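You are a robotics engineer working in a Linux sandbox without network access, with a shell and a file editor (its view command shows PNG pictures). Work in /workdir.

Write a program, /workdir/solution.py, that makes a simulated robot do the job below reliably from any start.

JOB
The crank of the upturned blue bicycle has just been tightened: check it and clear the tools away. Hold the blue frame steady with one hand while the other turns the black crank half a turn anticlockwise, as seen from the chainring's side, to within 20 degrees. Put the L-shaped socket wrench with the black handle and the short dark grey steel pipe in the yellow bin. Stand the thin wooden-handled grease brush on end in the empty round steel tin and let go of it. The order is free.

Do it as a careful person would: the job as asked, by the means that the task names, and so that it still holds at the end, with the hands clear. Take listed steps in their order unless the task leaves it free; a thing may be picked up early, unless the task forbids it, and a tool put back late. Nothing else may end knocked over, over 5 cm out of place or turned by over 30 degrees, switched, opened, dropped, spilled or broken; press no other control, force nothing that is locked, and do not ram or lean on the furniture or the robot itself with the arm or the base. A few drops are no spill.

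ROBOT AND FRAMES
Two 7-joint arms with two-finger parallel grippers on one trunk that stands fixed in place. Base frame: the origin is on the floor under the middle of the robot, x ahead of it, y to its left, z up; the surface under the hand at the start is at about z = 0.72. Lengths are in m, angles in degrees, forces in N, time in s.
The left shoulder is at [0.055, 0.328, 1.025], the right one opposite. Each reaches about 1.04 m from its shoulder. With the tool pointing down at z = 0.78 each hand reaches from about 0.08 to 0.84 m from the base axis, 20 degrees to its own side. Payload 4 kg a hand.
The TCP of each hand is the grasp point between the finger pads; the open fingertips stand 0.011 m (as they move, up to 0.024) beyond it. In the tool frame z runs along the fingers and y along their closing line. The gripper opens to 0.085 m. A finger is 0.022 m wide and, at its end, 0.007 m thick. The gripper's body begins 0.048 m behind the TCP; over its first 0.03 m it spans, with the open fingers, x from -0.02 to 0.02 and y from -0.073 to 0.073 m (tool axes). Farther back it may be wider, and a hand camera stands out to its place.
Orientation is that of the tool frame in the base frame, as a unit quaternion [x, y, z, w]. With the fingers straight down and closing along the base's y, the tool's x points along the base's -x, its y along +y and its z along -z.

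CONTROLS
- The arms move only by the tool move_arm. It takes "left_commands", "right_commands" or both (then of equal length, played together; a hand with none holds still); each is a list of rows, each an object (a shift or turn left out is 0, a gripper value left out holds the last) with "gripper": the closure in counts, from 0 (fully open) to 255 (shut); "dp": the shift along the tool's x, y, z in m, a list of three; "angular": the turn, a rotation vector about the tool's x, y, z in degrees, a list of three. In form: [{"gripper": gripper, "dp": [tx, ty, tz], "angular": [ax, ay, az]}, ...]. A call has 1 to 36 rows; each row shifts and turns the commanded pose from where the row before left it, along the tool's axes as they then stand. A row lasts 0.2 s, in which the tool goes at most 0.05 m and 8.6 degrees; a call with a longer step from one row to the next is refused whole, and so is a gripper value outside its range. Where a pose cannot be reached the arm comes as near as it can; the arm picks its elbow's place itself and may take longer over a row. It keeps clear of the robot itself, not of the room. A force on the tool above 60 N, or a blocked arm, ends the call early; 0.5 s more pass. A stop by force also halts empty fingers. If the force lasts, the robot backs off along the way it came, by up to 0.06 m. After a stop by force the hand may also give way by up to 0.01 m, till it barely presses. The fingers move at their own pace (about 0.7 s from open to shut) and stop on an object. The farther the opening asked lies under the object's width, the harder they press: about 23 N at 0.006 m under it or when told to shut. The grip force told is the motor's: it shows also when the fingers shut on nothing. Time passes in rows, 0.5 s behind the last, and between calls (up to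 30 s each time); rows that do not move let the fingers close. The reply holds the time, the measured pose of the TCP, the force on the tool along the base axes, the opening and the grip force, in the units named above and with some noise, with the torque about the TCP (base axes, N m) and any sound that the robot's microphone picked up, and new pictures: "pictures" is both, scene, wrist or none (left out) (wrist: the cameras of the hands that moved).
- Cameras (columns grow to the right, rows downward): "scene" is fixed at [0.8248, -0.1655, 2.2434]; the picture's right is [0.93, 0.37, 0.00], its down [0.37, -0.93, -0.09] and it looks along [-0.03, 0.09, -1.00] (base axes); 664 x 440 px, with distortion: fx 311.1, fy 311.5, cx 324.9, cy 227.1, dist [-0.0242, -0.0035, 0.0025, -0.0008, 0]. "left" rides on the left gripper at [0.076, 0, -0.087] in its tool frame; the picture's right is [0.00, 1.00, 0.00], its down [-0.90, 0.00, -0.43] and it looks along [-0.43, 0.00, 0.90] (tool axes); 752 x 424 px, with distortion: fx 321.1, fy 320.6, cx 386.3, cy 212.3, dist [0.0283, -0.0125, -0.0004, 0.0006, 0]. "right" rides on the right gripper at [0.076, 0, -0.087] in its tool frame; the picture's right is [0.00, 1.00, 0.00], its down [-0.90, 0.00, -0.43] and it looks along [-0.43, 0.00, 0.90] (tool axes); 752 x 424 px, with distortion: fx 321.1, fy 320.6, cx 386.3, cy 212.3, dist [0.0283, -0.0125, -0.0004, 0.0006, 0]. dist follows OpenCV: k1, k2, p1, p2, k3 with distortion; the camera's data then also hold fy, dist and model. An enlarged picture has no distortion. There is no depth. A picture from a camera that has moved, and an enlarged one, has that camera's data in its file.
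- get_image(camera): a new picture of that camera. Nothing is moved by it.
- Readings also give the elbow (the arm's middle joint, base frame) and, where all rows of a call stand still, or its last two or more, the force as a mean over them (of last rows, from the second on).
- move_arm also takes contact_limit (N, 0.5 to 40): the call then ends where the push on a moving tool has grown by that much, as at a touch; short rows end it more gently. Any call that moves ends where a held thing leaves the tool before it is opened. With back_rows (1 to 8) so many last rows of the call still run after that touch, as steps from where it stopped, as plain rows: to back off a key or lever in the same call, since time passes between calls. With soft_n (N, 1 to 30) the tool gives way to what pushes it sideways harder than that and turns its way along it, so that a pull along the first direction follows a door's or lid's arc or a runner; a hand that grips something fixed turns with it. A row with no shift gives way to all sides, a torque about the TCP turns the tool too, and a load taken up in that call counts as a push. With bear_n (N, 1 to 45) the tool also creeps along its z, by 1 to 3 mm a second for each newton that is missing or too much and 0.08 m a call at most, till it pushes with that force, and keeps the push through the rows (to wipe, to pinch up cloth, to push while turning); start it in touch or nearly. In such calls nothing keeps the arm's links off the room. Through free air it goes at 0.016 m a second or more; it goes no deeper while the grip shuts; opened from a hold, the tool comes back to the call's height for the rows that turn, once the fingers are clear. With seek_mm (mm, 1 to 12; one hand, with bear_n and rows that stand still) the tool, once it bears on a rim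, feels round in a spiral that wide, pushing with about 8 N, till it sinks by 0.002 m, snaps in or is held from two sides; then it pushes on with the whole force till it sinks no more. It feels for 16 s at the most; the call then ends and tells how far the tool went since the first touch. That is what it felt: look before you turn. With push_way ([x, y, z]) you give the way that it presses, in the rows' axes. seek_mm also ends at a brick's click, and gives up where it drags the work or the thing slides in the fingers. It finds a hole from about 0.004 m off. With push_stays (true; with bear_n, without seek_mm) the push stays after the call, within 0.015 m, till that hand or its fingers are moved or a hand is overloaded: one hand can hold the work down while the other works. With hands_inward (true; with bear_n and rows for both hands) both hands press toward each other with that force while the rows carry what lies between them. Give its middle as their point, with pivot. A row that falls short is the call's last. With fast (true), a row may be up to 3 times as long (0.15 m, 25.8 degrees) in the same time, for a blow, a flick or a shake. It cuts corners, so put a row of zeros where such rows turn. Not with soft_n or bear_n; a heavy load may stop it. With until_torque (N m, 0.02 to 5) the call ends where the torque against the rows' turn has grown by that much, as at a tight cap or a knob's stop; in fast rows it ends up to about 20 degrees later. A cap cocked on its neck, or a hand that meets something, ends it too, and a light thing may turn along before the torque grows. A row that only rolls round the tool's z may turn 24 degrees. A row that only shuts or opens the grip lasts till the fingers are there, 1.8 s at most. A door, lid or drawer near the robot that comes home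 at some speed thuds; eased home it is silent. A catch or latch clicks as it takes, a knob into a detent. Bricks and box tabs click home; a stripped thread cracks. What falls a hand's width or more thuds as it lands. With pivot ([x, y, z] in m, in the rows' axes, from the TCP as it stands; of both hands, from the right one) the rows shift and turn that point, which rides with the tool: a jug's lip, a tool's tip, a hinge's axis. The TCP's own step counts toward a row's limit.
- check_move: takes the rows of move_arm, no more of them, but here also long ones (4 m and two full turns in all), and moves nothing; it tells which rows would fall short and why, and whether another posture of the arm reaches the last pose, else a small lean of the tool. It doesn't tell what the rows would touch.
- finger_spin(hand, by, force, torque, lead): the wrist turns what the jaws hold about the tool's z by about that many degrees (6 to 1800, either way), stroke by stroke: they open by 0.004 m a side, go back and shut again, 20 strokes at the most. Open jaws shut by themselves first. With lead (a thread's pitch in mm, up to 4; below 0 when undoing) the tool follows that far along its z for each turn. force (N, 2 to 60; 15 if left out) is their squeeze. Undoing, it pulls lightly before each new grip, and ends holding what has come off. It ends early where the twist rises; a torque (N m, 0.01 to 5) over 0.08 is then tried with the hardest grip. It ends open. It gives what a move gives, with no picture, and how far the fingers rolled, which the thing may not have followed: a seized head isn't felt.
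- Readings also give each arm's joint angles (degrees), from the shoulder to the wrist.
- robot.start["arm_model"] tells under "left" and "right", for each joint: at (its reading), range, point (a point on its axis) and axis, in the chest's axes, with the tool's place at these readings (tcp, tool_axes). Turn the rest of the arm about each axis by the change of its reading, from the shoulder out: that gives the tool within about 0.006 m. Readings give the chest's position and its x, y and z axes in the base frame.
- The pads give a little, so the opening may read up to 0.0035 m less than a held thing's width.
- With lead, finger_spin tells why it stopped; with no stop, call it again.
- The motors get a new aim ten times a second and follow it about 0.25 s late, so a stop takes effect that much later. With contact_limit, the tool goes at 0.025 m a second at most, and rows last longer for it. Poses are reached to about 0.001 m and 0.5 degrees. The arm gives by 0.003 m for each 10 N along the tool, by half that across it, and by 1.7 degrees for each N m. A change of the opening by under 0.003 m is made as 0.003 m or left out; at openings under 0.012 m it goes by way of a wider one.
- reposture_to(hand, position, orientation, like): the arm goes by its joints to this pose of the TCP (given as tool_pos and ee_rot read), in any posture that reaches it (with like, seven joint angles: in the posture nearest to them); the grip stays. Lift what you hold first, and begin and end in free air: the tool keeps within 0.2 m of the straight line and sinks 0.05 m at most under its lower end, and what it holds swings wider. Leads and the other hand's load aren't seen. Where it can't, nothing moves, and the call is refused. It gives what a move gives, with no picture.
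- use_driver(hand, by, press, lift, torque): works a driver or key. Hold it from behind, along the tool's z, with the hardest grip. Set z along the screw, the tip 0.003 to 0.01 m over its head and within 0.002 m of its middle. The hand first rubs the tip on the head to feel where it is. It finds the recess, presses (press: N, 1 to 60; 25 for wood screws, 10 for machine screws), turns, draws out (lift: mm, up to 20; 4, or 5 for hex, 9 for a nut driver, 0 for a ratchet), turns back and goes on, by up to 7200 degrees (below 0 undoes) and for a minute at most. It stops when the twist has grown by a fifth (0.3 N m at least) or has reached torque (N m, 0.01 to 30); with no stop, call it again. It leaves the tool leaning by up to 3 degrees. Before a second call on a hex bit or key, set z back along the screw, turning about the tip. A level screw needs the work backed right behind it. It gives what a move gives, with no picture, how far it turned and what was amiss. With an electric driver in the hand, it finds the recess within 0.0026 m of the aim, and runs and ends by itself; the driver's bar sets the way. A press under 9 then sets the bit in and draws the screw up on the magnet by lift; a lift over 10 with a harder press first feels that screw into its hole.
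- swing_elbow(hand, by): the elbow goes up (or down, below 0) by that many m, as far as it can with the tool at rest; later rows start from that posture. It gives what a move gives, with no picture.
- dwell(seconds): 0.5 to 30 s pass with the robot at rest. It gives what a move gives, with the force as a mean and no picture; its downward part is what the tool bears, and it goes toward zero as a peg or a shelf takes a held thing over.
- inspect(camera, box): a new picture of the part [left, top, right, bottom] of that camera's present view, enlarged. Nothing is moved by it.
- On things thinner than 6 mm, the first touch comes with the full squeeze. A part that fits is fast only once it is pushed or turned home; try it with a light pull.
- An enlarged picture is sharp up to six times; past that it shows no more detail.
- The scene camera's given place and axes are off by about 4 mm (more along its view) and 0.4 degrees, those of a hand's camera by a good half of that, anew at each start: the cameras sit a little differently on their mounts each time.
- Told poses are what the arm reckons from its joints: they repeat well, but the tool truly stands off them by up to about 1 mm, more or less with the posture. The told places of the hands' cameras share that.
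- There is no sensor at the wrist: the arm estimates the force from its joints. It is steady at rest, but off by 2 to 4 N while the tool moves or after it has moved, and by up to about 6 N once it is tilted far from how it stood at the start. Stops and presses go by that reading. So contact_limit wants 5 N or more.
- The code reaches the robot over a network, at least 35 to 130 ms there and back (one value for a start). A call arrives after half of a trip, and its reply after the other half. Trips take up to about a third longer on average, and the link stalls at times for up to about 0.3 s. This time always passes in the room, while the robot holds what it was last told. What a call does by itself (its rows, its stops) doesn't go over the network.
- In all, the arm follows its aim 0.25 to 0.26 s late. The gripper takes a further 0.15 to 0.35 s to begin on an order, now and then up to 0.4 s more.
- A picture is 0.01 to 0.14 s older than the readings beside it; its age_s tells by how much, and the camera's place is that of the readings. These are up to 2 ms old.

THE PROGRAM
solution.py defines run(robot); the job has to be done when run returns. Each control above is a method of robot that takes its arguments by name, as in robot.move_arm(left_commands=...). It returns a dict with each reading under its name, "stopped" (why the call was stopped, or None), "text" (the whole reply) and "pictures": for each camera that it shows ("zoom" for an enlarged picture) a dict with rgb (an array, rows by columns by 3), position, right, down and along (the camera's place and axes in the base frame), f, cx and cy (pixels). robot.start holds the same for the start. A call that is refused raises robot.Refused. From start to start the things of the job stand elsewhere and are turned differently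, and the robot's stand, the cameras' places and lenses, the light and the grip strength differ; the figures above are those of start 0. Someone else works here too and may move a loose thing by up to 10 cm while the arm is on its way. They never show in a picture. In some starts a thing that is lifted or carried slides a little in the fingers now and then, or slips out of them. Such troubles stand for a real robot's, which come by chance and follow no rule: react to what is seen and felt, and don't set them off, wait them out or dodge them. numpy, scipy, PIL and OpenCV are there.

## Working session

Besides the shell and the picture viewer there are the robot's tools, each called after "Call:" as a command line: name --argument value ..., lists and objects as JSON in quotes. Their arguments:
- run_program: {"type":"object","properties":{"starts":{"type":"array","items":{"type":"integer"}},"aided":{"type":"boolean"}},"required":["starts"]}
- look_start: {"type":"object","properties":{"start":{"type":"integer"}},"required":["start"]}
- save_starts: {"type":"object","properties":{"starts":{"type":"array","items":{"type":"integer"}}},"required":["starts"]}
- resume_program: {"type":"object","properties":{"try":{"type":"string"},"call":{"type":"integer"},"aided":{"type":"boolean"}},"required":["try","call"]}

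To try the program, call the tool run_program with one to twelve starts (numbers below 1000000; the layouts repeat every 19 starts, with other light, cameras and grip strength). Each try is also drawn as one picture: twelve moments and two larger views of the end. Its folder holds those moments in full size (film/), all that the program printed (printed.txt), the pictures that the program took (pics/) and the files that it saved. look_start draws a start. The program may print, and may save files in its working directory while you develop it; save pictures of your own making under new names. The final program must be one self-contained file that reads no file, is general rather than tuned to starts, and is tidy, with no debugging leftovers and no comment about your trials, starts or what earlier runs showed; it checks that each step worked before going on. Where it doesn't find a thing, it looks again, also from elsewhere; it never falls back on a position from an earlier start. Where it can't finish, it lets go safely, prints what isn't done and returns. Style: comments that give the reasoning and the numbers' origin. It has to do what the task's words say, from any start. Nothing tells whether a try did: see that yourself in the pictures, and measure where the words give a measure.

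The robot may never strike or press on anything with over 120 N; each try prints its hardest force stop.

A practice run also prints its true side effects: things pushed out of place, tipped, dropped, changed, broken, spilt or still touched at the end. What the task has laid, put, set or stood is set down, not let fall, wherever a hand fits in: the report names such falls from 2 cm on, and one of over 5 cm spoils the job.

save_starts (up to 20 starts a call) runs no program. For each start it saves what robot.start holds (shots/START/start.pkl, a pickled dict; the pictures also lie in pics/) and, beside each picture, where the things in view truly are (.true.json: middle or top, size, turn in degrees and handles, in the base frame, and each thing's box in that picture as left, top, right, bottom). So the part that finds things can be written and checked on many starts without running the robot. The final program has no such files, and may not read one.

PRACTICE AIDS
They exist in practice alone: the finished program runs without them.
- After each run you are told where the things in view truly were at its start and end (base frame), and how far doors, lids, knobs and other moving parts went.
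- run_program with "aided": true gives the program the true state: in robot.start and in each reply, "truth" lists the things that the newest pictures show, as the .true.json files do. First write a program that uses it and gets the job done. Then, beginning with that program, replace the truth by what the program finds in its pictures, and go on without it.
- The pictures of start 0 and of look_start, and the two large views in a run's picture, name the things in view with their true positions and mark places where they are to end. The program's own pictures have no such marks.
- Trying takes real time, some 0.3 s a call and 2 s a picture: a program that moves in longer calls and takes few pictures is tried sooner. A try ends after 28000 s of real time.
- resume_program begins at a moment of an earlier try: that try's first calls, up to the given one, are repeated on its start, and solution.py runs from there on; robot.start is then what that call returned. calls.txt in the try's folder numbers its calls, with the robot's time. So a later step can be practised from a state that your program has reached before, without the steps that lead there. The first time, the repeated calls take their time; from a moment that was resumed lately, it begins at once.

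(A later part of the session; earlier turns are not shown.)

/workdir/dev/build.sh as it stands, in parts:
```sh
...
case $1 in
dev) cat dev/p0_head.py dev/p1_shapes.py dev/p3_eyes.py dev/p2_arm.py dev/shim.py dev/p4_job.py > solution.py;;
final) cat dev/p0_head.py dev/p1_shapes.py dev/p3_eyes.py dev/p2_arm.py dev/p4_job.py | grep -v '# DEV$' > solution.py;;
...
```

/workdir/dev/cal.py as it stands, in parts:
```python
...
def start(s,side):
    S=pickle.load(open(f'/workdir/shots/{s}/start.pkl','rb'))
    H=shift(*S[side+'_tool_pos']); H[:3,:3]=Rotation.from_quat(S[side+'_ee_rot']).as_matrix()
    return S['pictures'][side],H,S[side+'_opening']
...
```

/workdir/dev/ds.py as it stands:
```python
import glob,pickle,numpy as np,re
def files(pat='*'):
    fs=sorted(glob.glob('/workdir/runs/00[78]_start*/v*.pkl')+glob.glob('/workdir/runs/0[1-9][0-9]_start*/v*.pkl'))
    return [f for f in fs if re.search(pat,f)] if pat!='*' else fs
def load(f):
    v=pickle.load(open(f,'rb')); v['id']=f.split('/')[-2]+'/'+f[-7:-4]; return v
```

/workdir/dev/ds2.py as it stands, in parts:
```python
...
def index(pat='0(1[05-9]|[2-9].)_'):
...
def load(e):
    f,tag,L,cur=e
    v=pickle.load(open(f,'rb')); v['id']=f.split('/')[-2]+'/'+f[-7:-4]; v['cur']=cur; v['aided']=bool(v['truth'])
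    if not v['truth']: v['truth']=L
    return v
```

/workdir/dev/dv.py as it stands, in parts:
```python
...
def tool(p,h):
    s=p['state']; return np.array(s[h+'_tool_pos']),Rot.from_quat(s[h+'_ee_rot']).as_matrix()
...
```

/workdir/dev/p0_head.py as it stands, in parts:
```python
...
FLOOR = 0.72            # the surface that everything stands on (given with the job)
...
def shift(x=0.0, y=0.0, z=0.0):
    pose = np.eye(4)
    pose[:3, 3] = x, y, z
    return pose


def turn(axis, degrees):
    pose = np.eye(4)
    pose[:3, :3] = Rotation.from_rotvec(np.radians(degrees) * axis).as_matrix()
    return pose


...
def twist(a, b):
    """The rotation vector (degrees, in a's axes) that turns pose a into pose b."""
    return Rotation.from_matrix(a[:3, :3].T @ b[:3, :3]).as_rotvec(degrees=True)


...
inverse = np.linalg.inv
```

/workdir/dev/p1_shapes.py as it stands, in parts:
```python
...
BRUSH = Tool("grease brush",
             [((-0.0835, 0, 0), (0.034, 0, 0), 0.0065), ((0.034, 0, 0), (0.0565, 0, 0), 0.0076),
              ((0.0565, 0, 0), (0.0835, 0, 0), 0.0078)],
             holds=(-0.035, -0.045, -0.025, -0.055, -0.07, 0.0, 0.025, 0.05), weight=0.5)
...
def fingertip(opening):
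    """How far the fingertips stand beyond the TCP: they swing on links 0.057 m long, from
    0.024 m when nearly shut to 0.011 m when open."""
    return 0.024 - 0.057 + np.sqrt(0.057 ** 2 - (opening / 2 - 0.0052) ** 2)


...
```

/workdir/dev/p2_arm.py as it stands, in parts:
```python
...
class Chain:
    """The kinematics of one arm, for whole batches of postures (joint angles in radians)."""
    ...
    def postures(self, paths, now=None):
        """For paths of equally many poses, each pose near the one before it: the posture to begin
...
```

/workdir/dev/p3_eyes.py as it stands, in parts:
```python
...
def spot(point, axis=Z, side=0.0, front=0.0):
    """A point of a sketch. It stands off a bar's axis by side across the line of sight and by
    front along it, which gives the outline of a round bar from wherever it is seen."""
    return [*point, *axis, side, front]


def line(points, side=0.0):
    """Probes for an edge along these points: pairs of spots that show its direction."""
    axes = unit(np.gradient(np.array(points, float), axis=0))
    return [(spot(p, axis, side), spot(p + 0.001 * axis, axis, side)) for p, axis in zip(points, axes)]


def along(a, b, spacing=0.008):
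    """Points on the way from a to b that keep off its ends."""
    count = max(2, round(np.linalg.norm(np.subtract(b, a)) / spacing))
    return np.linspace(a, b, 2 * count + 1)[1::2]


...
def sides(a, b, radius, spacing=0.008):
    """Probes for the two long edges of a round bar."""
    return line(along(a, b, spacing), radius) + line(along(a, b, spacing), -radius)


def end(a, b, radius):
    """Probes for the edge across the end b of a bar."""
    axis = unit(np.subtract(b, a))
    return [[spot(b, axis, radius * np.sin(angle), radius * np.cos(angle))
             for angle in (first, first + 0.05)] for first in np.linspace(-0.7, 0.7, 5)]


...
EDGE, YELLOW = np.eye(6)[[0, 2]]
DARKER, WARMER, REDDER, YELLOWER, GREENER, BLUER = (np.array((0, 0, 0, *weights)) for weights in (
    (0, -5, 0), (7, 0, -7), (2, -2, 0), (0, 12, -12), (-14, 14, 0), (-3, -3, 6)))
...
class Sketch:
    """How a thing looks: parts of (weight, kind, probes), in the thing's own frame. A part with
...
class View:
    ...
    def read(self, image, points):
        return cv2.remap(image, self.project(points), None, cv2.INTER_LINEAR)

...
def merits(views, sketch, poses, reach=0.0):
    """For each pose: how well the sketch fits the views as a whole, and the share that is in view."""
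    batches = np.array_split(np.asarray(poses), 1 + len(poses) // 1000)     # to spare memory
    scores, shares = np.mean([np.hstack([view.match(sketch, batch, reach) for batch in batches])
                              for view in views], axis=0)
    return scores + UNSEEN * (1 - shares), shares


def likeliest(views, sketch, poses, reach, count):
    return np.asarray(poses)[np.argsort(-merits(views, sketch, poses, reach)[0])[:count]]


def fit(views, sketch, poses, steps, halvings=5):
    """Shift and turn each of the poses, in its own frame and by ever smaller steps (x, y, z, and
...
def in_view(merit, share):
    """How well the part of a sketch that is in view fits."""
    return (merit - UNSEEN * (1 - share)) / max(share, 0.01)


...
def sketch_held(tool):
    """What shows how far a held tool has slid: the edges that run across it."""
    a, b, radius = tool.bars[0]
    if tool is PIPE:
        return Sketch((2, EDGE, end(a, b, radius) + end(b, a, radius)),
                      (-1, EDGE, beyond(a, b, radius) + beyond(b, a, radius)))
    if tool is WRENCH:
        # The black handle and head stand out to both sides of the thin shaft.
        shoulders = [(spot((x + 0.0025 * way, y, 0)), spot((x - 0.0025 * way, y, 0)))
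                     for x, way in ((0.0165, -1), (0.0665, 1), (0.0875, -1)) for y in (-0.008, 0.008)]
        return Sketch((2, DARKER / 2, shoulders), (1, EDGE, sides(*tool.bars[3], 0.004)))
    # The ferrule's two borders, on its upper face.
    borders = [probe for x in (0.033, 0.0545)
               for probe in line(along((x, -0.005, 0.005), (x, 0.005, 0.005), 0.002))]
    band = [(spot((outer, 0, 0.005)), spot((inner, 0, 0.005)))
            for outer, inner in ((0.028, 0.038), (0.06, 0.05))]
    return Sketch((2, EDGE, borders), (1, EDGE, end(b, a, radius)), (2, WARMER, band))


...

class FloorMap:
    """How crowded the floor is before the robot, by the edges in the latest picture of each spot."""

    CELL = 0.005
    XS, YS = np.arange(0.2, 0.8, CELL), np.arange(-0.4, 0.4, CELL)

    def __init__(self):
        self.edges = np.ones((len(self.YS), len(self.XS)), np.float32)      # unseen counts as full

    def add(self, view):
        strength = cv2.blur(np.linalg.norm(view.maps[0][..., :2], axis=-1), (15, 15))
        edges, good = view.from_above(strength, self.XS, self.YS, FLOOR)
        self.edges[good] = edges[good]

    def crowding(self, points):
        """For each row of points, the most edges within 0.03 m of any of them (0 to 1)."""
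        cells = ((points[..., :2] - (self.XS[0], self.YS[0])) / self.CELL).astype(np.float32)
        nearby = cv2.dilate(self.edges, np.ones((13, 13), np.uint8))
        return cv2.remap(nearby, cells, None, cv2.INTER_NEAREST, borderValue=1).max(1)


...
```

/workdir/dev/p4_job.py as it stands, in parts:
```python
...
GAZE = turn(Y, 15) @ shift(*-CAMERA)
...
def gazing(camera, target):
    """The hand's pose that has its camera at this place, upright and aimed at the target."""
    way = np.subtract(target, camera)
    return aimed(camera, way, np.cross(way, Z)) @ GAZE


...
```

```bash
cd /workdir/dev; python3 - <<'E'
s=open('p3_eyes.py').read()
old=s[s.index("    # The ferrule's two borders, on its upper face."):s.index("class FloorMap:")]
new='''    # The ferrule's two borders and the bristles' end, on their upper face. The head is flat and may
    # be rolled any way, so only the round handle tells by its width how far off the brush is.
    borders = [probe for x in (0.032, 0.0555, 0.083)
               for probe in line(along((x, -0.004, 0.005), (x, 0.004, 0.005), 0.002))]
    band = [(spot((outer, 0, 0.005)), spot((inner, 0, 0.005)))
            for outer, inner in ((0.028, 0.037), (0.06, 0.051))]
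    return Sketch((3, EDGE, borders), (1, EDGE, end(b, a + 0.001 * X, radius)), (1.5, WARMER, band),
                  (3, EDGE, sides(-0.02 * X, 0.03 * X, radius, 0.005)))


def find_hold(tool, view, hand, hold):
    """How a tool lies in the fingers. The pads leave it free to slide along itself; the brush, which
    is held far from its middle, may also swing between them. Either has to show clearly in the
    picture to be believed."""
    sketch, slides = sketch_held(tool), np.arange(-0.05, 0.051, 0.001)
    along_it = np.array([shift(slide) for slide in slides])
    worth, shares = merits([view], sketch, hand @ hold @ along_it, 0.002)
    best = (worth - np.minimum(20 * np.abs(slides), 0.08)).argmax()
    print('  hold', tool, slides[best].round(3), worth[best].round(2), worth[50].round(2))  # DEV
    if shares[best] > 0.25 and in_view(worth[best], shares[best]) > 0.45:
        hold = hold @ along_it[best]
    if tool is not BRUSH:
        return hold
    pinch = shift((inverse(hold) @ shift(z=fingertip(2 * tool.radius) - tool.radius))[0, 3])
    swung = np.vstack([hand @ hold @ pinch @ turn(Y, angle) @ inverse(pinch) @ along_it[::2]
                       for angle in range(-90, 91, 3)])
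    pose, merit, _ = fit([view], sketch, likeliest([view], sketch, swung, 0.002, 12),
                         (0.001, 0.001, 0, 0, 1.5, 1), 3)
    _, unswung, _ = fit([view], sketch, [hand @ hold], (0.001, 0.001, 0, 0, 0, 1), 3)
    find_hold.dbg = merit, unswung, 0  # DEV
    if merit > unswung + 0.15: print('  swung', twist(hand @ hold, pose).round(), round(merit, 2), round(unswung, 2))  # DEV
    return inverse(hand) @ pose if merit > unswung + 0.15 else hold


'''
open('p3_eyes.py','w').write(s.replace(old,new))
E
cat > /tmp/patch.py <<'E'
def pivot(hold):
    d=hold[:3,0]; return hold[:3,3]+d*((np.array([0,0,0.018])-hold[:3,3])@d)
import builtins
def print(*a):
    if not str(a[0]).startswith(('  hold','  swung')): builtins.print(*a)
E
python3 e29.py 1 | cut -c1-120
```

```text
  hold grease brush 0.0 0.4 0.4
  hold grease brush 0.0 0.03 0.03
  swung [ -0. -32.   0.] 0.48 0.24
  hold grease brush 0.019 0.41 -0.03
  hold grease brush 0.0 0.43 0.43
  hold grease brush 0.0 0.0 0.0
  swung [ -0. -30.   0.] 0.47 0.2
  hold grease brush 0.01 0.43 0.09
  hold grease brush 0.001 0.61 0.49
  hold grease brush 0.004 0.38 0.2
  swung [ 0. 24.  0.] 0.79 0.43
  hold grease brush 0.008 0.62 0.2
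  hold grease brush 0.0 0.52 0.52
  hold grease brush 0.049 0.29 0.08
  swung [ 0. 25.  1.] 0.69 0.16
  hold grease brush 0.014 0.55 0.19
  hold grease brush 0.0 0.61 0.61
  hold grease brush -0.017 0.4 0.17
  swung [ 0. 18.  1.] 0.72 0.19
  hold grease brush 0.016 0.6 0.14
  hold grease brush 0.0 0.59 0.59
  hold grease brush 0.05 0.27 0.07
  swung [ 0. 32.  0.] 0.69 0.13
  hold grease brush 0.012 0.59 0.15
  hold grease brush 0.0 0.58 0.58
  hold grease brush 0.001 0.23 0.21
  swung [ 0. 29. -0.] 0.65 0.32
  hold grease brush -0.017 0.59 0.19
  hold grease brush 0.0 0.52 0.52
  hold grease brush 0.026 0.31 0.14
  swung [-0. 25. -0.] 0.62 0.27
  hold grease brush 0.022 0.52 0.11
  hold grease brush 0.002 0.54 0.45
  hold grease brush 0.0 0.36 0.36
  swung [-0. 13. -1.] 0.64 0.37
  hold grease brush 0.001 0.54 0.5
  hold grease brush -0.002 0.48 0.39
  hold grease brush -0.003 0.33 0.24
  swung [ 0. 30.  0.] 0.77 0.38
  hold grease brush 0.017 0.48 0.07
  hold grease brush -0.002 0.5 0.44
  hold grease brush 0.0 0.28 0.28
  swung [ 0. 20.  0.] 0.72 0.36
  hold grease brush -0.009 0.5 0.15
  hold grease brush -0.002 0.54 0.44
  hold grease brush 0.0 0.19 0.19
  swung [ 0. 24.  0.] 0.7 0.31
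  hold grease brush 0.016 0.52 0.19
  hold grease brush -0.002 0.53 0.45
  hold grease brush 0.05 0.26 0.08
  swung [-0. 29. -1.] 0.69 0.17
  hold grease brush 0.02 0.55 0.04
  hold grease brush -0.002 0.53 0.46
  hold grease brush -0.008 0.46 0.28
  swung [-0. 10. -0.] 0.7 0.46
  hold grease brush 0.009 0.55 0.14
  hold grease brush -0.002 0.54 0.45
  hold grease brush -0.002 0.39 0.31
  swung [-0. 15. -0.] 0.7 0.34
  hold grease brush -0.007 0.53 0.18
  hold grease brush 0.001 0.57 0.51
  hold grease brush 0.012 0.32 0.11
  swung [-0. 32. -1.] 0.74 0.21
  hold grease brush 0.002 0.58 0.42
  hold grease brush -0.001 0.56 0.48
  hold grease brush -0.003 0.4 0.26
  swung [ 0. 15.  0.] 0.71 0.36
  hold grease brush 0.003 0.56 0.35
  hold grease brush -0.002 0.43 0.28
  hold grease brush 0.05 0.26 0.11
  swung [-0. 27. -0.] 0.68 0.2
  hold grease brush -0.012 0.42 0.05
  swung [ 0. -1. -1.] 0.69 0.27
  hold grease brush 0.0 0.48 0.48
  hold grease brush 0.001 0.33 0.29
  swung [-0. 22. -0.] 0.75 0.36
  hold grease brush -0.008 0.49 0.18
  hold grease brush 0.0 0.48 0.48
  hold grease brush -0.011 0.36 0.21
  swung [-0. 22. -0.] 0.71 0.3
  hold grease brush 0.008 0.49 0.14
  hold grease brush 0.0 0.34 0.34
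  hold grease brush 0.001 0.29 0.23
  swung [-0. 14. -0.] 0.67 0.46
  hold grease brush -0.023 0.36 0.09
  swung [-0.  0. -0.] 0.67 0.3
  hold grease brush 0.0 0.44 0.44
  hold grease brush 0.037 0.26 0.11
  swung [ 0. 21.  0.] 0.74 0.29
  hold grease brush -0.015 0.45 0.02
  hold grease brush 0.001 0.56 0.48
  hold grease brush 0.013 0.34 0.11
  swung [ 0. 28.  1.] 0.72 0.25
  hold grease brush -0.005 0.55 0.26
  hold grease brush 0.0 0.45 0.45
  hold grease brush -0.006 0.27 0.08
  swung [ 0. 32.  1.] 0.65 0.3
  hold grease brush 0.018 0.45 0.02
  hold grease brush 0.0 0.57 0.57
  hold grease brush 0.033 0.32 0.18
  swung [-0. 28. -1.] 0.71 0.2
  hold grease brush 0.023 0.57 0.14
  hold grease brush -0.001 0.52 0.46
  hold grease brush -0.01 0.44 0.19
  swung [-0. 10. -1.] 0.69 0.51
  hold grease brush -0.022 0.52 0.18
  hold grease brush 0.0 0.48 0.48
  hold grease brush -0.006 0.42 0.18
  swung [-0. 18. -1.] 0.62 0.3
  hold grease brush -0.005 0.49 0.19
  hold grease brush 0.001 0.56 0.54
  hold grease brush -0.008 0.29 0.09
  swung [-0. 28. -0.] 0.7 0.22
  hold grease brush 0.014 0.56 0.14
  hold grease brush 0.0 0.52 0.52
  hold grease brush 0.003 0.4 0.27
  swung [ 0. 17.  0.] 0.6 0.38
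  hold grease brush -0.023 0.53 0.14
  hold grease brush -0.001 0.55 0.49
  hold grease brush -0.007 0.38 0.2
  swung [ 0. 18.  1.] 0.69 0.24
  hold grease brush -0.011 0.55 0.21
  hold grease brush -0.001 0.49 0.41
  hold grease brush -0.01 0.3 0.14
  swung [ 0. 28.  0.] 0.66 0.26
  hold grease brush 0.009 0.49 0.08
  hold grease brush -0.001 0.54 0.48
  hold grease brush -0.016 0.3 0.2
  swung [ 0. 24.  1.] 0.68 0.23
  hold grease brush -0.001 0.53 0.46
  hold grease brush -0.001 0.48 0.45
  hold grease brush -0.019 0.33 0.09
  swung [ 0. 22.  1.] 0.66 0.15
  hold grease brush -0.007 0.48 0.07
  hold grease brush -0.001 0.49 0.46
  hold grease brush -0.014 0.29 0.17
  swung [ 0. 24.  1.] 0.66 0.27
  hold grease brush -0.013 0.49 0.2
  hold grease brush 0.0 0.47 0.47
  hold grease brush -0.016 0.4 0.19
  swung [ 0. 13.  0.] 0.66 0.26
  hold grease brush -0.023 0.47 0.15
  hold grease brush 0.002 0.63 0.45
  hold grease brush -0.005 0.42 0.28
  swung [ 0. 17.  0.] 0.75 0.29
  hold grease brush -0.005 0.63 0.29
  hold grease brush 0.001 0.53 0.42
  hold grease brush 0.01 0.31 0.18
  swung [ 0. 29.  1.] 0.73 0.3
  hold grease brush 0.02 0.54 0.04
  hold grease brush 0.001 0.44 0.39
  hold grease brush 0.001 0.28 0.25
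  swung [ 0. 22.  1.] 0.62 0.34
  hold grease brush -0.022 0.44 0.13
  hold grease brush 0.001 0.45 0.4
  hold grease brush 0.0 0.26 0.26
  swung [-0. 34.  0.] 0.62 0.31
  hold grease brush -0.007 0.45 0.09
  hold grease brush 0.001 0.45 0.38
  hold grease brush 0.0 0.27 0.27
  hold grease brush -0.007 0.45 0.04
  hold grease brush 0.0 0.4 0.4
  hold grease brush 0.047 0.25 0.15
  swung [-0. 28. -1.] 0.55 0.25
  hold grease brush -0.005 0.4 0.09
  hold grease brush -0.001 0.56 0.41
  hold grease brush 0.004 0.33 0.2
  swung [-0. 22. -0.] 0.73 0.28
  hold grease brush -0.007 0.54 0.22
  hold grease brush -0.001 0.47 0.36
  hold grease brush -0.007 0.31 0.15
  swung [-0. 35. -1.] 0.69 0.19
  hold grease brush -0.025 0.49 0.26
  hold grease brush -0.001 0.47 0.39
  hold grease brush 0.008 0.27 0.15
  swung [-0. 17. -1.] 0.64 0.29
  hold grease brush 0.008 0.45 0.08
  hold grease brush 0.0 0.5 0.5
  hold grease brush -0.001 0.24 0.19
  swung [-0. 21. -0.] 0.76 0.34
  hold grease brush 0.008 0.5 0.04
  hold grease brush 0.0 0.55 0.55
  hold grease brush -0.002 0.25 0.2
  swung [-0. 35. -0.] 0.67 0.26
  hold grease brush 0.003 0.54 0.39
  hold grease brush 0.0 0.49 0.49
  hold grease brush -0.012 0.37 0.19
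  swung [-0. 15. -0.] 0.68 0.24
  hold grease brush 0.022 0.49 0.02
  hold grease brush 0.0 0.49 0.49
  hold grease brush -0.021 0.29 0.1
  swung [-0. 25. -0.] 0.66 0.17
  hold grease brush 0.006 0.5 0.18
  hold grease brush 0.0 0.51 0.51
  hold grease brush 0.05 0.26 0.1
  swung [ 0. 30.  0.] 0.63 0.29
  hold grease brush 0.022 0.51 0.1
  hold grease brush 0.0 0.46 0.46
  hold grease brush 0.0 0.22 0.22
  swung [ 0. 33.  0.] 0.58 0.34
  hold grease brush -0.005 0.47 0.14
  hold grease brush 0.0 0.46 0.46
  hold grease brush -0.006 0.38 0.17
  swung [-0. 16. -0.] 0.66 0.32
  hold grease brush 0.01 0.46 0.1
  hold grease brush 0.0 0.51 0.51
  hold grease brush -0.001 0.36 0.34
  swung [-0. 17. -0.] 0.66 0.42
  hold grease brush -0.018 0.52 0.18
  hold grease brush 0.001 0.49 0.41
  hold grease brush 0.0 0.27 0.27
  swung [ 0. 30.  1.] 0.7 0.33
  hold grease brush 0.008 0.48 0.14
  hold grease brush 0.0 0.46 0.46
  hold grease brush -0.009 0.28 0.13
  swung [ 0. 22.  0.] 0.7 0.21
  hold grease brush 0.008 0.46 0.18
  hold grease brush 0.0 0.46 0.46
  hold grease brush 0.002 0.28 0.21
  swung [ 0. 34.  0.] 0.68 0.32
  hold grease brush 0.0 0.47 0.47
  hold grease brush 0.0 0.32 0.32
  hold grease brush 0.004 0.3 0.12
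  swung [ 0. 15.  1.] 0.58 0.36
  hold grease brush -0.007 0.33 0.17
  swung [ 0. -0.  1.] 0.59 0.31
  hold grease brush 0.0 0.37 0.37
  swung [-0. -9.  0.] 0.54 0.36
  hold grease brush -0.015 0.33 0.19
  swung [-0.  3.  0.] 0.52 0.28
  hold grease brush -0.021 0.37 0.08
  swung [ 0. -7. -0.] 0.55 0.24
  hold grease brush 0.0 0.46 0.46
  hold grease brush 0.01 0.27 0.12
  swung [ 0. 32.  0.] 0.8 0.34
  hold grease brush 0.006 0.46 0.06
  hold grease brush  hold grease brush 0.0 0.65 0.65
  hold grease brush 0.006 0.39 0.17
  swung [ 0. 25.  1.] 0.83 0.28
  hold grease brush 0.024 0.65 0.14
  hold grease brush 0.0 0.6 0.6
  hold grease brush -0.012 0.29 0.08
  swung [ 0. 21.  1.] 0.65 0.19
  hold grease brush -0.022 0.59 0.11
  hold grease brush 0.0 0.6 0.6
  hold grease brush -0.002 0.36 0.23
  swung [ 0. 16.  0.] 0.65 0.36
  hold grease brush 0.02 0.58 0.04
  hold grease brush 0.0 0.46 0.46
  hold grease brush 0.0 0.39 0.39
  hold grease brush -0.004 0.46 0.23
  hold grease brush 0.0 0.53 0.53
  hold grease brush -0.018 0.36 0.09
  swung [ 0. 16.  1.] 0.69 0.18
  hold grease brush -0.013 0.54 0.18
  hold grease brush 0.001 0.54 0.5
  hold grease brush 0.008 0.24 0.07
  swung [-0. 30. -0.] 0.59 0.21
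  hold grease brush -0.012 0.54 0.22
  hold grease brush 0.0 0.57 0.57
  hold grease brush 0.005 0.28 0.18
  swung [-0. 35. -0.] 0.72 0.3
  hold grease brush 0.017 0.57 0.15
  hold grease brush 0.001 0.6 0.52
  hold grease brush -0.003 0.55 0.33
  hold grease brush 0.024 0.61 0.11
  hold grease brush 0.002 0.61 0.47
  hold grease brush -0.001 0.33 0.27
  swung [ 0. 24.  0.] 0.75 0.34
  hold grease brush 0.009 0.62 0.19
  hold grease brush 0.002 0.56 0.44
  hold grease brush 0.045 0.33 0.16
  swung [ 0. 28.  0.] 0.64 0.32
  hold grease brush 0.009 0.57 0.2
  hold grease brush 0.002 0.63 0.51
  hold grease brush -0.011 0.42 0.24
  swung [ 0. 20.  0.] 0.71 0.25
  hold grease brush 0.022 0.63 0.13
  hold grease brush 0.002 0.64 0.51
  hold grease brush -0.016 0.41 0.16
  swung [ 0. 21.  0.] 0.74 0.19
  hold grease brush 0.023 0.63 0.16
  hold grease brush -0.002 0.52 0.43
  hold grease brush 0.0 0.26 0.26
  swung [ 0. 18.  1.] 0.72 0.35
  hold grease brush -0.002 0.52 0.43
  hold grease brush -0.002 0.52 0.43
  hold grease brush 0.004 0.41 0.18
  swung [ 0. 12.  0.] 0.65 0.24
  hold grease brush 0.004 0.51 0.34
  hold grease brush -0.002 0.55 0.49
  hold grease brush 0.0 0.26 0.26
  swung [-0. 23. -0.] 0.76 0.34
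  hold grease brush -0.012 0.54 0.25
  hold grease brush -0.003 0.59 0.43
  hold grease brush 0.003 0.31 0.2
  swung [-0. 27. -0.] 0.73 0.26
  hold grease brush 0.006 0.58 0.27
  hold grease brush 0.0 0.53 0.53
  hold grease brush -0.009 0.41 0.27
  swung [-0. 15. -1.] 0.69 0.45
  hold grease brush 0.008 0.53 0.18
  hold grease brush 0.0 0.46 0.46
  hold grease brush 0.0 0.24 0.24
  swung [-0. 21. -1.] 0.64 0.28
  hold grease brush 0.012 0.46 0.1
  hold grease brush 0.0 0.45 0.45
  hold grease brush -0.011 0.4 0.15
  swung [-0.  9. -1.] 0.64 0.22
  hold grease brush -0.007 0.45 0.16
  hold grease brush 0.0 0.46 0.46
  hold grease brush 0.0 0.34 0.34
  swung [-0. 15. -1.] 0.63 0.39
  hold grease brush -0.022 0.48 0.12
  hold grease brush 0.0 0.44 0.44
  hold grease brush -0.006 0.28 0.15
  swung [-0. 27. -1.] 0.59 0.23
  hold grease brush 0.021 0.44 0.07
  hold grease brush 0.0 0.47 0.47
  hold grease brush 0.029 0.27 0.13
  swung [-0. 32. -0.] 0.74 0.24
  hold grease brush -0.015 0.47 0.04
  hold grease brush 0.001 0.52 0.48
  hold grease brush 0.0 0.22 0.22
  swung [-0. 27. -0.] 0.75 0.32
  hold grease brush -0.009 0.52 0.13
  hold grease brush 0.0 0.34 0.34
  hold grease brush 0.05 0.18 0.07
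  swung [-0. 29. -0.] 0.68 0.26
  hold grease brush -0.017 0.36 0.03
  swung [-0.  1. -0.] 0.67 0.27
  hold grease brush 0.0 0.51 0.51
  hold grease brush 0.0 0.31 0.31
  swung [ 0. 20.  1.] 0.66 0.4
  hold grease brush -0.009 0.5 0.15
  hold grease brush 0.0 0.52 0.52
  hold grease brush 0.0 0.31 0.31
  swung [ 0. 19.  1.] 0.66 0.4
  hold grease brush -0.006 0.52 0.16
  hold grease brush 0.0 0.41 0.41
  hold grease brush -0.007 0.3 0.14
  swung [ 0. 26.  1.] 0.59 0.38
  hold grease brush -0.023 0.41 0.11
  swung [-0. -3.  1.] 0.61 0.23
  hold grease brush 0.0 0.56 0.56
  hold grease brush 0.003 0.3 0.14
  swung [-0. 31. -1.] 0.7 0.36
  hold grease brush 0.013 0.56 0.09
  hold grease brush 0.001 0.58 0.54
  hold grease brush 0.009 0.3 0.2
  swung [ 0. 29.  0.] 0.68 0.31
  hold grease brush -0.01 0.59 0.22
  hold grease brush 0.001 0.53 0.49
  hold grease brush 0.0 0.26 0.26
  swung [ 0. 27.  0.] 0.67 0.34
  hold grease brush 0.008 0.52 0.15
  hold grease brush 0.001 0.63 0.58
  hold grease brush -0.017 0.38 0.13
  swung [ 0. 19.  0.] 0.67 0.25
  hold grease brush 0.015 0.63 0.19
  hold grease brush 0.001 0.61 0.58
  hold grease brush 0.031 0.32 0.1
  swung [-0. 25.  0.] 0.66 0.21
  hold grease brush 0.007 0.61 0.21
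  hold grease brush -0.001 0.53 0.48
  hold grease brush 0.0 0.22 0.22
  swung [ 0. 34.  1.] 0.64 0.3
  hold grease brush 0.008 0.52 0.14
  hold grease brush 0.0 0.32 0.32
  hold grease brush -0.001 0.27 0.24
  hold grease brush 0.0 0.28 0.28
  hold grease brush 0.0 0.47 0.47
  hold grease brush -0.007 0.29 0.16
  swung [ 0. 36.  1.] 0.7 0.22
  hold grease brush -0.006 0.47 0.07
  hold grease brush -0.002 0.42 0.3
  hold grease brush -0.002 0.3 0.23
  swung [ 0. 21.  1.] 0.65 0.31
  hold grease brush 0.008 0.42 0.05
  swung [0. 0. 1.] 0.66 0.47
  hold grease brush 0.0 0.55 0.55
  hold grease brush -0.015 0.27 0.15
  swung [-0. 31.  0.] 0.69 0.27
  hold grease brush -0.011 0.56 0.27
  hold grease brush -0.002 0.49 0.44
  hold grease brush -0.001 0.23 0.17
  swung [-0. 33. -0.] 0.67 0.32
  hold grease brush 0.006 0.49 0.19
  hold grease brush 0.0 0.44 0.44
  hold grease brush -0.019 0.34 0.07
  swung [-0. 21. -0.] 0.65 0.21
  hold grease brush -0.017 0.45 0.11
  hold grease brush -0.001 0.43 0.4
  hold grease brush 0.047 0.25 0.1
  swung [-0. 33. -0.] 0.64 0.26
  hold grease brush 0.021 0.43 -0.0
  swung [-0. -0. -0.] 0.65 0.24
  hold grease brush -0.001 0.47 0.4
  hold grease brush 0.05 0.27 0.06
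  swung [-0. 28. -2.] 0.62 0.21
  hold grease brush -0.019 0.48 0.08
  hold grease brush -0.001 0.39 0.34
  hold grease brush -0.003 0.29 0.21
  hold grease brush 0.0 0.39 0.39
  hold grease brush -0.001 0.6 0.51
  hold grease brush 0.007 0.38 0.21
  swung [-0. 25. -1.] 0.8 0.27
  hold grease brush 0.005 0.6 0.24
  hold grease brush 0.0 0.59 0.59
  hold grease brush -0.007 0.33 0.18
  swung [-0. 25. -1.] 0.7 0.27
  hold grease brush 0.001 0.59 0.57
  hold grease brush -0.001 0.58 0.56
  hold grease brush -0.005 0.42 0.13
  swung [ 0. 20.  0.] 0.65 0.33
  hold grease brush -0.01 0.58 0.17
  hold grease brush 0.0 0.45 0.45
  hold grease brush -0.006 0.28 0.12
  swung [-0. 24.  0.] 0.63 0.23
  hold grease brush 0.022 0.46 0.05
  hold grease brush 0.0 0.44 0.44
  hold grease brush -0.005 0.35 0.15
  swung [-0. 19.  0.] 0.63 0.31
  hold grease brush 0.003 0.46 0.29
  hold grease brush 0.0 0.29 0.29
  hold grease brush 0.002 0.22 0.14
  swung [ 0. 40.  1.] 0.51 0.21
  hold grease brush 0.012 0.33 0.18
  hold grease brush 0.0 0.49 0.49
  hold grease brush -0.008 0.29 0.11
  swung [-0. 22. -0.] 0.61 0.17
  hold grease brush 0.0 0.47 0.47
< truncated lines 433-1729 >
...e brush -0.013 0.48 0.14
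  hold grease brush 0.0 0.51 0.51
  hold grease brush 0.024 0.36 0.17
  swung [ 0. 17.  0.] 0.61 0.25
  hold grease brush 0.014 0.51 0.13
  hold grease brush 0.002 0.57 0.39
  hold grease brush -0.001 0.5 0.37
  swung [-0. 12. -1.] 0.75 0.57
  hold grease brush -0.005 0.59 0.21
  hold grease brush -0.001 0.6 0.56
  hold grease brush 0.024 0.34 0.12
  swung [-0. 24. -1.] 0.7 0.22
  hold grease brush -0.001 0.6 0.56
  hold grease brush -0.001 0.53 0.49
  hold grease brush -0.014 0.4 0.18
  swung [-0.  7. -1.] 0.65 0.24
  hold grease brush -0.015 0.53 0.2
  hold grease brush -0.001 0.48 0.44
  hold grease brush -0.002 0.29 0.24
  swung [ 0. 21. -0.] 0.67 0.34
  hold grease brush 0.016 0.47 0.15
  hold grease brush 0.0 0.53 0.53
  hold grease brush -0.017 0.35 0.16
  swung [-0. 20. -0.] 0.63 0.24
  hold grease brush 0.009 0.54 0.17
  hold grease brush 0.025 0.41 0.13
  swung [-0. 17. -1.] 0.65 0.42
  hold grease brush 0.009 0.28 0.05
  swung [-0. 44. -0.] 0.65 0.09
  hold grease brush 0.026 0.41 0.14
  swung [-0. 16. -1.] 0.67 0.42
  hold grease brush 0.0 0.63 0.63
  hold grease brush -0.013 0.42 0.25
  swung [-0. 17. -0.] 0.78 0.26
  hold grease brush 0.009 0.63 0.17
  hold grease brush 0.001 0.58 0.5
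  hold grease brush 0.013 0.46 0.09
  swung [ 0. 14.  0.] 0.69 0.5
  hold grease brush 0.001 0.57 0.48
  hold grease brush 0.0 0.52 0.52
  hold grease brush 0.0 0.26 0.26
  swung [-0. 25. -0.] 0.74 0.36
  hold grease brush 0.022 0.54 0.03
  hold grease brush -0.001 0.53 0.51
  hold grease brush -0.005 0.38 0.26
  swung [ 0. 19.  0.] 0.72 0.39
  hold grease brush -0.019 0.53 0.08
  hold grease brush -0.001 0.59 0.57
  hold grease brush -0.013 0.33 0.12
  swung [ 0. 22. -0.] 0.75 0.16
  hold grease brush 0.001 0.57 0.45
  hold grease brush -0.039 0.28 0.08
  swung [  1. -78.  -2.] 0.41 0.25
  hold grease brush -0.01 0.24 0.04
  swung [  1. -44.  -2.] 0.41 0.24
  hold grease brush -0.034 0.28 0.06
  swung [  2. -78.  -2.] 0.41 0.15
  hold grease brush -0.001 0.61 0.58
  hold grease brush -0.021 0.38 0.22
  swung [-0. 19. -0.] 0.7 0.25
  hold grease brush 0.009 0.63 0.16
  hold grease brush 0.0 0.59 0.59
  hold grease brush 0.01 0.32 0.13
  swung [ 0. 37.  1.] 0.69 0.18
  hold grease brush 0.017 0.61 0.14
  hold grease brush 0.0 0.66 0.66
  hold grease brush -0.02 0.4 0.25
  swung [ 0. 31.  1.] 0.73 0.32
  hold grease brush 0.004 0.65 0.4
  hold grease brush 0.006 0.54 0.31
  hold grease brush 0.029 0.37 0.21
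  swung [ 0. 16.  1.] 0.63 0.34
  hold grease brush -0.005 0.54 0.27
  hold grease brush 0.003 0.57 0.47
  hold grease brush 0.014 0.42 0.17
  swung [ 0. 24. -0.] 0.73 0.44
  hold grease brush 0.011 0.58 0.23
  swung [ 0.  0. -0.] 0.73 0.57
  hold grease brush -0.001 0.62 0.58
  hold grease brush -0.001 0.29 0.27
  swung [-0. 26. -1.] 0.76 0.37
  hold grease brush -0.009 0.61 0.18
  hold grease brush 0.0 0.53 0.53
  hold grease brush -0.03 0.26 0.12
  swung [-0. 28. -0.] 0.76 0.28
  hold grease brush 0.009 0.53 0.12
  hold grease brush 0.001 0.48 0.41
  hold grease brush -0.008 0.29 0.19
  swung [-0. 17.  0.] 0.54 0.27
  hold grease brush -0.013 0.47 0.35
  hold grease brush 0.0 0.45 0.45
  hold grease brush -0.007 0.32 0.22
  swung [ 0. 13.  0.] 0.53 0.27
  hold grease brush 0.001 0.45 0.41
  hold grease brush -0.001 0.64 0.61
  hold grease brush -0.008 0.42 0.2
  swung [-0. 30. -1.] 0.76 0.2
  hold grease brush 0.0 0.62 0.62
  hold grease brush 0.0 0.56 0.56
  hold grease brush -0.002 0.4 0.23
  swung [-0. 17. -1.] 0.76 0.38
  hold grease brush -0.021 0.56 0.09
  hold grease brush 0.001 0.58 0.54
  hold grease brush 0.013 0.38 0.17
  swung [-0. 16. -1.] 0.67 0.19
  hold grease brush -0.019 0.58 0.06
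  hold grease brush 0.001 0.56 0.52
  hold grease brush 0.0 0.41 0.41
  swung [-0. 21. -0.] 0.76 0.45
  hold grease brush 0.011 0.56 0.12
  hold grease brush -0.001 0.6 0.58
  hold grease brush -0.009 0.44 0.24
  swung [ 0. 12.  0.] 0.7 0.46
  hold grease brush -0.016 0.6 0.18
  hold grease brush 0.0 0.59 0.59
  hold grease brush -0.009 0.29 0.07
  swung [-0. 32. -0.] 0.74 0.11
  hold grease brush -0.016 0.59 0.19
  hold grease brush 0.0 0.46 0.46
  hold grease brush 0.05 0.24 -0.05
  swung [-0. 29. -1.] 0.55 0.25
  hold grease brush 0.022 0.45 0.21
  hold grease brush -0.001 0.31 0.27
  hold grease brush 0.047 0.25 0.12
  swung [-0. 20. -1.] 0.45 0.27
  hold grease brush 0.016 0.33 0.19
  swung [ 0. -0. -1.] 0.46 0.26
  hold grease brush 0.002 0.6 0.43
  hold grease brush 0.0 0.39 0.39
  swung [-0. 21. -0.] 0.74 0.45
  hold grease brush -0.011 0.61 0.26
  hold grease brush 0.001 0.57 0.47
  hold grease brush 0.01 0.3 0.16
  swung [-0. 34. -0.] 0.69 0.25
  hold grease brush 0.0 0.57 0.57
  hold grease brush 0.005 0.4 0.23
  hold grease brush 0.017 0.3 0.06
  swung [ 0. 21.  1.] 0.6 0.26
  hold grease brush -0.001 0.41 0.35
  hold grease brush 0.004 0.6 0.36
  hold grease brush 0.026 0.35 0.16
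  swung [ 0. 27.  0.] 0.68 0.39
  hold grease brush 0.023 0.59 0.15
  hold grease brush 0.002 0.53 0.38
  hold grease brush 0.001 0.34 0.31
  swung [-0. 34. -1.] 0.75 0.38
  hold grease brush 0.013 0.55 0.12
  hold grease brush 0.003 0.59 0.42
  hold grease brush -0.018 0.42 0.19
  swung [-0. 12. -1.] 0.71 0.18
  hold grease brush 0.002 0.58 0.44
  hold grease brush 0.004 0.59 0.34
  hold grease brush -0.021 0.24 0.03
  swung [-0. 34. -1.] 0.68 0.07
  hold grease brush 0.008 0.6 0.2
  hold grease brush 0.005 0.68 0.38
  hold grease brush 0.028 0.38 0.12
  swung [-0. 15. -1.] 0.76 0.33
  hold grease brush -0.01 0.68 0.25
  hold grease brush -0.001 0.47 0.45
  hold grease brush 0.031 0.27 0.18
  swung [-0. 23. -0.] 0.58 0.25
  hold grease brush 0.004 0.48 0.29
  hold grease brush 0.0 0.48 0.48
  hold 0.0 0.32 0.32
  swung [-0. 33. -1.] 0.71 0.37
  hold grease brush -0.019 0.59 0.06
  hold grease brush 0.003 0.57 0.34
  hold grease brush 0.006 0.29 0.09
  swung [-0. 36. -1.] 0.72 0.14
  hold grease brush -0.019 0.56 -0.01
  hold grease brush 0.005 0.59 0.38
  hold grease brush 0.012 0.28 0.11
  swung [-0. 25. -2.] 0.71 0.13
  hold grease brush 0.021 0.59 0.15
  hold grease brush 0.0 0.46 0.46
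  hold grease brush 0.03 0.29 0.17
  swung [-0. 24. -0.] 0.56 0.28
  hold grease brush 0.013 0.46 0.22
  hold grease brush 0.0 0.37 0.37
  hold grease brush 0.002 0.24 0.14
  swung [-0. 24. -0.] 0.49 0.32
  hold grease brush 0.01 0.37 0.21
  hold grease brush -0.001 0.52 0.44
  hold grease brush 0.01 0.27 0.13
  swung [ 0. 15. -0.] 0.73 0.23
  hold grease brush -0.022 0.53 0.17
  hold grease brush -0.001 0.5 0.44
  hold grease brush 0.0 0.27 0.27
  swung [ 0. 22. -0.] 0.72 0.4
  hold grease brush 0.021 0.5 -0.01
  hold grease brush 0.002 0.47 0.38
  hold grease brush 0.014 0.28 0.08
  swung [ 0. 33.  1.] 0.69 0.18
  hold grease brush 0.0 0.47 0.47
  hold grease brush 0.002 0.43 0.37
  hold grease brush -0.003 0.25 0.07
  swung [ 0. 22.  1.] 0.65 0.16
  hold grease brush 0.016 0.44 0.12
  swung [0. 0. 0.] 0.63 0.19
  hold grease brush -0.003 0.44 0.25
  hold grease brush 0.007 0.32 0.11
  swung [ 0. 17.  1.] 0.66 0.27
  hold grease brush -0.026 0.46 -0.04
  hold grease brush -0.002 0.56 0.45
  hold grease brush -0.005 0.4 0.25
  swung [ 0. 30.  1.] 0.74 0.41
  hold grease brush -0.025 0.56 0.06
  hold grease brush 0.0 0.39 0.39
  hold grease brush -0.017 0.17 0.01
  swung [ 0. 25.  1.] 0.67 0.16
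  hold grease brush -0.005 0.39 0.13
  hold grease brush 0.0 0.38 0.38
  hold grease brush 0.026 0.24 0.07
  swung [ 0. 32.  0.] 0.61 0.24
  hold grease brush -0.014 0.38 0.03
  swung [-0.  2.  1.] 0.6 0.16
  hold grease brush 0.0 0.29 0.29
  hold grease brush 0.044 0.3 0.2
  swung [-0. 20. -0.] 0.58 0.32
  hold grease brush 0.003 0.32 0.17
  hold grease brush -0.001 0.3 0.28
  hold grease brush 0.008 0.29 0.08
  swung [ 1. 41.  2.] 0.48 0.22
  hold grease brush 0.0 0.3 0.3
  hold grease brush 0.0 0.34 0.34
  hold grease brush -0.021 0.27 -0.01
  swung [ 0. 30.  1.] 0.64 0.18
  hold grease brush -0.012 0.35 0.04
  swung [ 0. -3.  1.] 0.58 0.16
  hold grease brush 0.0 0.3 0.3
  hold grease brush -0.021 0.33 0.06
  swung [ 0. 31.  0.] 0.69 0.13
  hold grease brush 0.0 0.27 0.27
  swung [-0. -8.  1.] 0.71 0.54
  hold grease brush 0.0 0.39 0.39
  hold grease brush -0.007 0.28 0.06
  swung [ 0. 25.  0.] 0.7 0.28
  hold grease brush 0.0 0.38 0.38
  hold grease brush 0.0 0.43 0.43
  hold grease brush -0.02 0.26 0.02
  swung [-0. 33. -1.] 0.68 0.26
  hold grease brush -0.024 0.41 0.0
  swung [ 0. -3. -0.] 0.67 0.26
  hold grease brush 0.0 0.31 0.31
  swung [-0. -3.  1.] 0.64 0.46
  hold grease brush -0.017 0.29 -0.03
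  swung [ 0. 33.  1.] 0.66 0.29
  hold grease brush 0.0 0.34 0.34
  hold grease brush -0.002 0.44 0.36
  hold grease brush -0.002 0.32 0.19
  swung [0. 9. 0.] 0.69 0.35
  hold grease brush 0.0 0.43 0.43
  hold grease brush 0.001 0.33 0.3
  hold grease brush 0.044 0.27 0.15
  swung [ 0. 19.  0.] 0.52 0.36
  hold grease brush 0.0 0.33 0.33
 grease brush 0.026 0.28 0.2
  swung [-0. 28. -0.] 0.59 0.3
  hold grease brush 0.021 0.48 0.24
  hold grease brush -0.001 0.47 0.43
  hold grease brush 0.002 0.24 0.14
  swung [ 0. 30.  0.] 0.69 0.41
  hold grease brush 0.011 0.46 0.09
  hold grease brush -0.001 0.48 0.43
  hold grease brush 0.003 0.3 0.15
  swung [ 0. 29.  1.] 0.62 0.25
  hold grease brush 0.005 0.48 0.23
  hold grease brush 0.002 0.52 0.39
  hold grease brush 0.028 0.36 0.12
  swung [ 0. 12.  1.] 0.71 0.32
  hold grease brush -0.018 0.52 0.11
  hold grease brush 0.002 0.49 0.38
  hold grease brush -0.003 0.32 0.26
  swung [ 0. 12.  1.] 0.73 0.37
  hold grease brush 0.018 0.49 0.04
  hold grease brush -0.002 0.47 0.34
  hold grease brush -0.006 0.32 0.19
  swung [ 0. 34.  1.] 0.72 0.25
  hold grease brush -0.018 0.48 0.04
  hold grease brush -0.003 0.42 0.23
  hold grease brush 0.005 0.32 0.22
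  swung [ 0. 28.  0.] 0.6 0.31
  hold grease brush -0.021 0.42 -0.08
  swung [-0.  0.  1.] 0.6 0.17
  hold grease brush 0.0 0.5 0.5
  hold grease brush -0.007 0.31 0.01
  swung [ 0. 13.  0.] 0.73 0.37
  hold grease brush 0.0 0.5 0.5
  hold grease brush 0.0 0.4 0.4
  hold grease brush -0.026 0.27 -0.02
  swung [ 0. 13.  0.] 0.73 0.19
  hold grease brush 0.013 0.4 0.09
  swung [-0.  2.  0.] 0.74 0.32
  hold grease brush -0.001 0.29 0.25
  hold grease brush 0.0 0.25 0.25
  swung [ 0. 25.  0.] 0.56 0.28
  hold grease brush 0.0 0.21 0.21
  hold grease brush 0.0 0.23 0.23
  hold grease brush 0.0 0.3 0.3
  hold grease brush 0.048 0.27 0.08
  hold grease brush 0.0 0.35 0.35
  swung [-0. -6.  1.] 0.68 0.49
  hold grease brush -0.024 0.3 0.06
  swung [ 0. 26.  1.] 0.66 0.18
  hold grease brush 0.021 0.36 -0.01
  swung [-0. -6.  1.] 0.68 0.18
  hold grease brush -0.001 0.39 0.36
  hold grease brush -0.017 0.26 0.08
  swung [ 0. 24.  1.] 0.65 0.24
  hold grease brush 0.004 0.39 0.14
  hold grease brush -0.001 0.53 0.45
  hold grease brush -0.005 0.35 0.22
  swung [ 0. 23.  1.] 0.73 0.33
  hold grease brush -0.003 0.55 0.34
  hold grease brush -0.001 0.61 0.51
  hold grease brush -0.01 0.35 0.14
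  swung [ 0. 30.  0.] 0.72 0.19
  hold grease brush -0.005 0.63 0.2
  hold grease brush 0.0 0.38 0.38
  swung [-0. -2.  1.] 0.76 0.55
  hold grease brush -0.014 0.3 0.04
  swung [ 0. 31.  1.] 0.75 0.18
  hold grease brush 0.019 0.4 -0.01
  swung [-0. -2.  1.] 0.76 0.15
  hold grease brush 0.0 0.43 0.43
  hold grease brush -0.02 0.32 0.08
  swung [ 0. 24.  1.] 0.69 0.24
  hold grease brush 0.004 0.44 0.24
mode 0 n 499 zero 264 tip err pct [ 0.   1.   2.   4.  10.1] >8 14 None 0 merit [0.47 0.56 0.68] t 0.13
    024_start1010/033 run<< ang 0 truth off None [127.72, -78.0, 0.41, 0.25, 0.0]
    024_start1010/030 run<< ang 0 truth off None [127.61, -78.0, 0.41, 0.17, 0.0]
    023_start1010/075 look_ ang 30 truth off None [37.24, 17.25, 0.65, 0.42, 0.0]
    024_start1010/029 take< ang 0 truth off None [28.69, 13.5, 0.77, 0.41, 0.0]
    015_start41/037 stand ang 22 truth off 0 [20.7, -9.0, 0.54, 0.36, 0.0]
    020_start67/049 carry ang 30 truth off None [18.02, 8.25, 0.59, 0.38, 0.0]
    021_start76/048 look_ ang 30 truth off None [17.7, 7.5, 0.57, 0.37, 0.0]
    021_start76/049 carry ang 30 truth off None [17.51, 6.75, 0.6, 0.41, 0.0]
    020_start67/048 look_ ang 30 truth off None [16.36, 7.12, 0.7, 0.52, 0.0]
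    025_start34/010 take< ang 42 truth off 2 [12.24, -6.38, 0.68, 0.49, 0.0]
    017_start6/036 carry ang 170 truth off None [10.0, -4.13, 0.53, 0.3, 0.0]
    017_start6/035 look_ ang 170 truth off None [9.01, -3.0, 0.5, 0.34, 0.0]
    025_start1003/028 look_ ang 42 truth off 3 [8.96, 6.0, 0.66, 0.48, 0.0]
    025_start1003/029 run<< ang 42 truth off 2 [8.18, 4.12, 0.71, 0.55, 0.0]
mode 1 n 499 zero 0 tip err pct [ 3.2  5.3  8.2 13.5 25.6] >8 55 None 0 merit [0.47 0.55 0.68] t 0.13
    024_start1010/033 run<< ang 0 truth off None [127.22, -77.69, 0.41, 0.24, 0.0]
    024_start1010/030 run<< ang 0 truth off None [126.87, -77.37, 0.4, 0.15, 0.0]
    025_start1009/036 look_ ang 10 truth off 0 [79.72, 30.54, 0.48, 0.22, 0.0]
    015_start48/037 stand ang 30 truth off 1 [48.7, -25.82, 0.53, 0.41, 0.0]
    010_start17/033 stand ang 22 truth off 2 [46.02, 23.42, 0.51, 0.21, 0.0]
    025_start1009/038 run<< ang 10 truth off 1 [43.19, -17.4, 0.47, 0.39, 0.0]
    023_start1010/075 look_ ang 30 truth off None [37.29, 17.22, 0.65, 0.09, 0.0]
    010_start14/029 stand ang 30 truth off 1 [32.28, -15.33, 0.56, 0.43, 0.0]
    007_start8/032 take< ang 30 truth off 1 [27.69, -13.21, 0.72, 0.59, 0.0]
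    017_start2/028 look_ ang 22 truth off None [27.1, -12.89, 0.69, 0.56, 0.0]
    007_start1/028 stand ang 22 truth off 1 [25.51, -12.14, 0.56, 0.46, 0.0]
    015_start41/034 look_ ang 22 truth off 1 [25.23, -11.76, 0.62, 0.51, 0.0]
    024_start1010/029 take< ang 0 truth off None [25.23, 12.09, 0.78, 0.29, 0.0]
    023_start1010/065 take< ang 30 truth off None [24.98, -11.81, 0.71, 0.58, 0.0]
mode 2 n 499 zero 2 tip err pct [ 0.9  2.5  4.2  9.  15.3] >8 30 None 0 merit [0.47 0.55 0.68] t 0.12
    024_start1010/033 run<< ang 0 truth off None [127.72, -78.0, 0.41, 0.15, 0.0]
    024_start1010/030 run<< ang 0 truth off None [127.65, -78.0, 0.41, 0.19, 0.0]
    023_start1010/075 look_ ang 30 truth off None [37.37, 15.75, 0.67, 0.42, 0.0]
    024_start1010/029 take< ang 0 truth off None [28.68, 13.5, 0.77, 0.2, 0.0]
    021_start76/049 carry ang 30 truth off None [18.08, 7.13, 0.61, 0.23, 0.0]
    021_start76/048 look_ ang 30 truth off None [17.72, 7.5, 0.57, 0.21, 0.0]
    020_start67/049 carry ang 30 truth off None [17.47, 7.87, 0.6, 0.22, 0.0]
    020_start67/048 look_ ang 30 truth off None [16.37, 7.12, 0.69, 0.52, 0.0]
    025_start34/013 run<< ang 42 truth off 1 [16.0, -7.87, 0.71, 0.54, 0.0]
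    015_start41/037 stand ang 22 truth off 0 [15.62, -6.75, 0.55, 0.24, 0.0]
    015_start81/037 stand ang 30 truth off 1 [15.31, 7.14, 0.61, 0.44, 0.0]
    025_start1009/038 run<< ang 10 truth off 1 [14.81, 0.0, 0.43, 0.33, 0.0]
    017_start6/035 look_ ang 170 truth off None [14.03, 0.0, 0.5, 0.48, 0.0]
    023_start1003/138 carry ang 30 truth off None [13.87, 6.75, 0.63, 0.21, 0.0]
```

```bash
cd /workdir/dev; cat >> ev.py <<'E'
import builtins as _bi
def print(*a,**k):
    if not (a and str(a[0]).startswith(('  hold','  swung','  find','  plan'))): _bi.print(*a,**k)
E
cat > e31.py <<'E'
from ev import *
exec(open('p2_arm.py').read()); exec(open('p4_job.py').read())
st=pickle.load(open('/workdir/shots/0/start.pkl','rb'))
import types
for side,o in (('left',1),('right',-1)):
    arm=types.SimpleNamespace(chain=Chain(st,side),held=None,outward=o)
    for x in (0.25,0.42,0.62):
        s=''
        for y in (0.05,-0.1,-0.25,-0.35,-0.5):
            out=np.clip(o*y+0.4,0.33,0.65)
            sight=gazing((0.4,out*o,FLOOR+0.5),(x,y,FLOOR))@inverse(GAZE)
            rolls=range(-180,180,45)
            q,st_=arm.chain.postures([[sight@turn(Z,r)@GAZE] for r in rolls])
            k=(st_+np.abs(rolls)/180).argmin()
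            s+=' | y%.2f r0 %.1f best %d %.1f'%(y,st_[4],rolls[k],st_[k])
        print(side,x,s)
E
python3 e31.py | tail -8
```

```text
left 0.25  | y0.05 r0 inf best -45 0.8 | y-0.10 r0 0.4 best 0 0.4 | y-0.25 r0 0.3 best 0 0.3 | y-0.35 r0 0.2 best 0 0.2 | y-0.50 r0 0.3 best 0 0.3
left 0.42  | y0.05 r0 0.5 best 0 0.5 | y-0.10 r0 0.2 best 0 0.2 | y-0.25 r0 0.2 best 0 0.2 | y-0.35 r0 0.2 best 0 0.2 | y-0.50 r0 0.2 best 0 0.2
left 0.62  | y0.05 r0 0.2 best 0 0.2 | y-0.10 r0 0.4 best 0 0.4 | y-0.25 r0 0.4 best 0 0.4 | y-0.35 r0 0.4 best 0 0.4 | y-0.50 r0 0.4 best 0 0.4
right 0.25  | y0.05 r0 0.6 best 0 0.6 | y-0.10 r0 inf best 90 0.8 | y-0.25 r0 inf best -180 inf | y-0.35 r0 inf best -180 inf | y-0.50 r0 inf best -180 0.6
right 0.42  | y0.05 r0 0.2 best 0 0.2 | y-0.10 r0 0.7 best 45 0.4 | y-0.25 r0 inf best 90 0.7 | y-0.35 r0 inf best 90 0.5 | y-0.50 r0 inf best 90 0.2
right 0.62  | y0.05 r0 0.3 best 0 0.3 | y-0.10 r0 0.2 best 0 0.2 | y-0.25 r0 0.6 best 45 0.2 | y-0.35 r0 0.4 best 0 0.4 | y-0.50 r0 0.1 best 0 0.1
```

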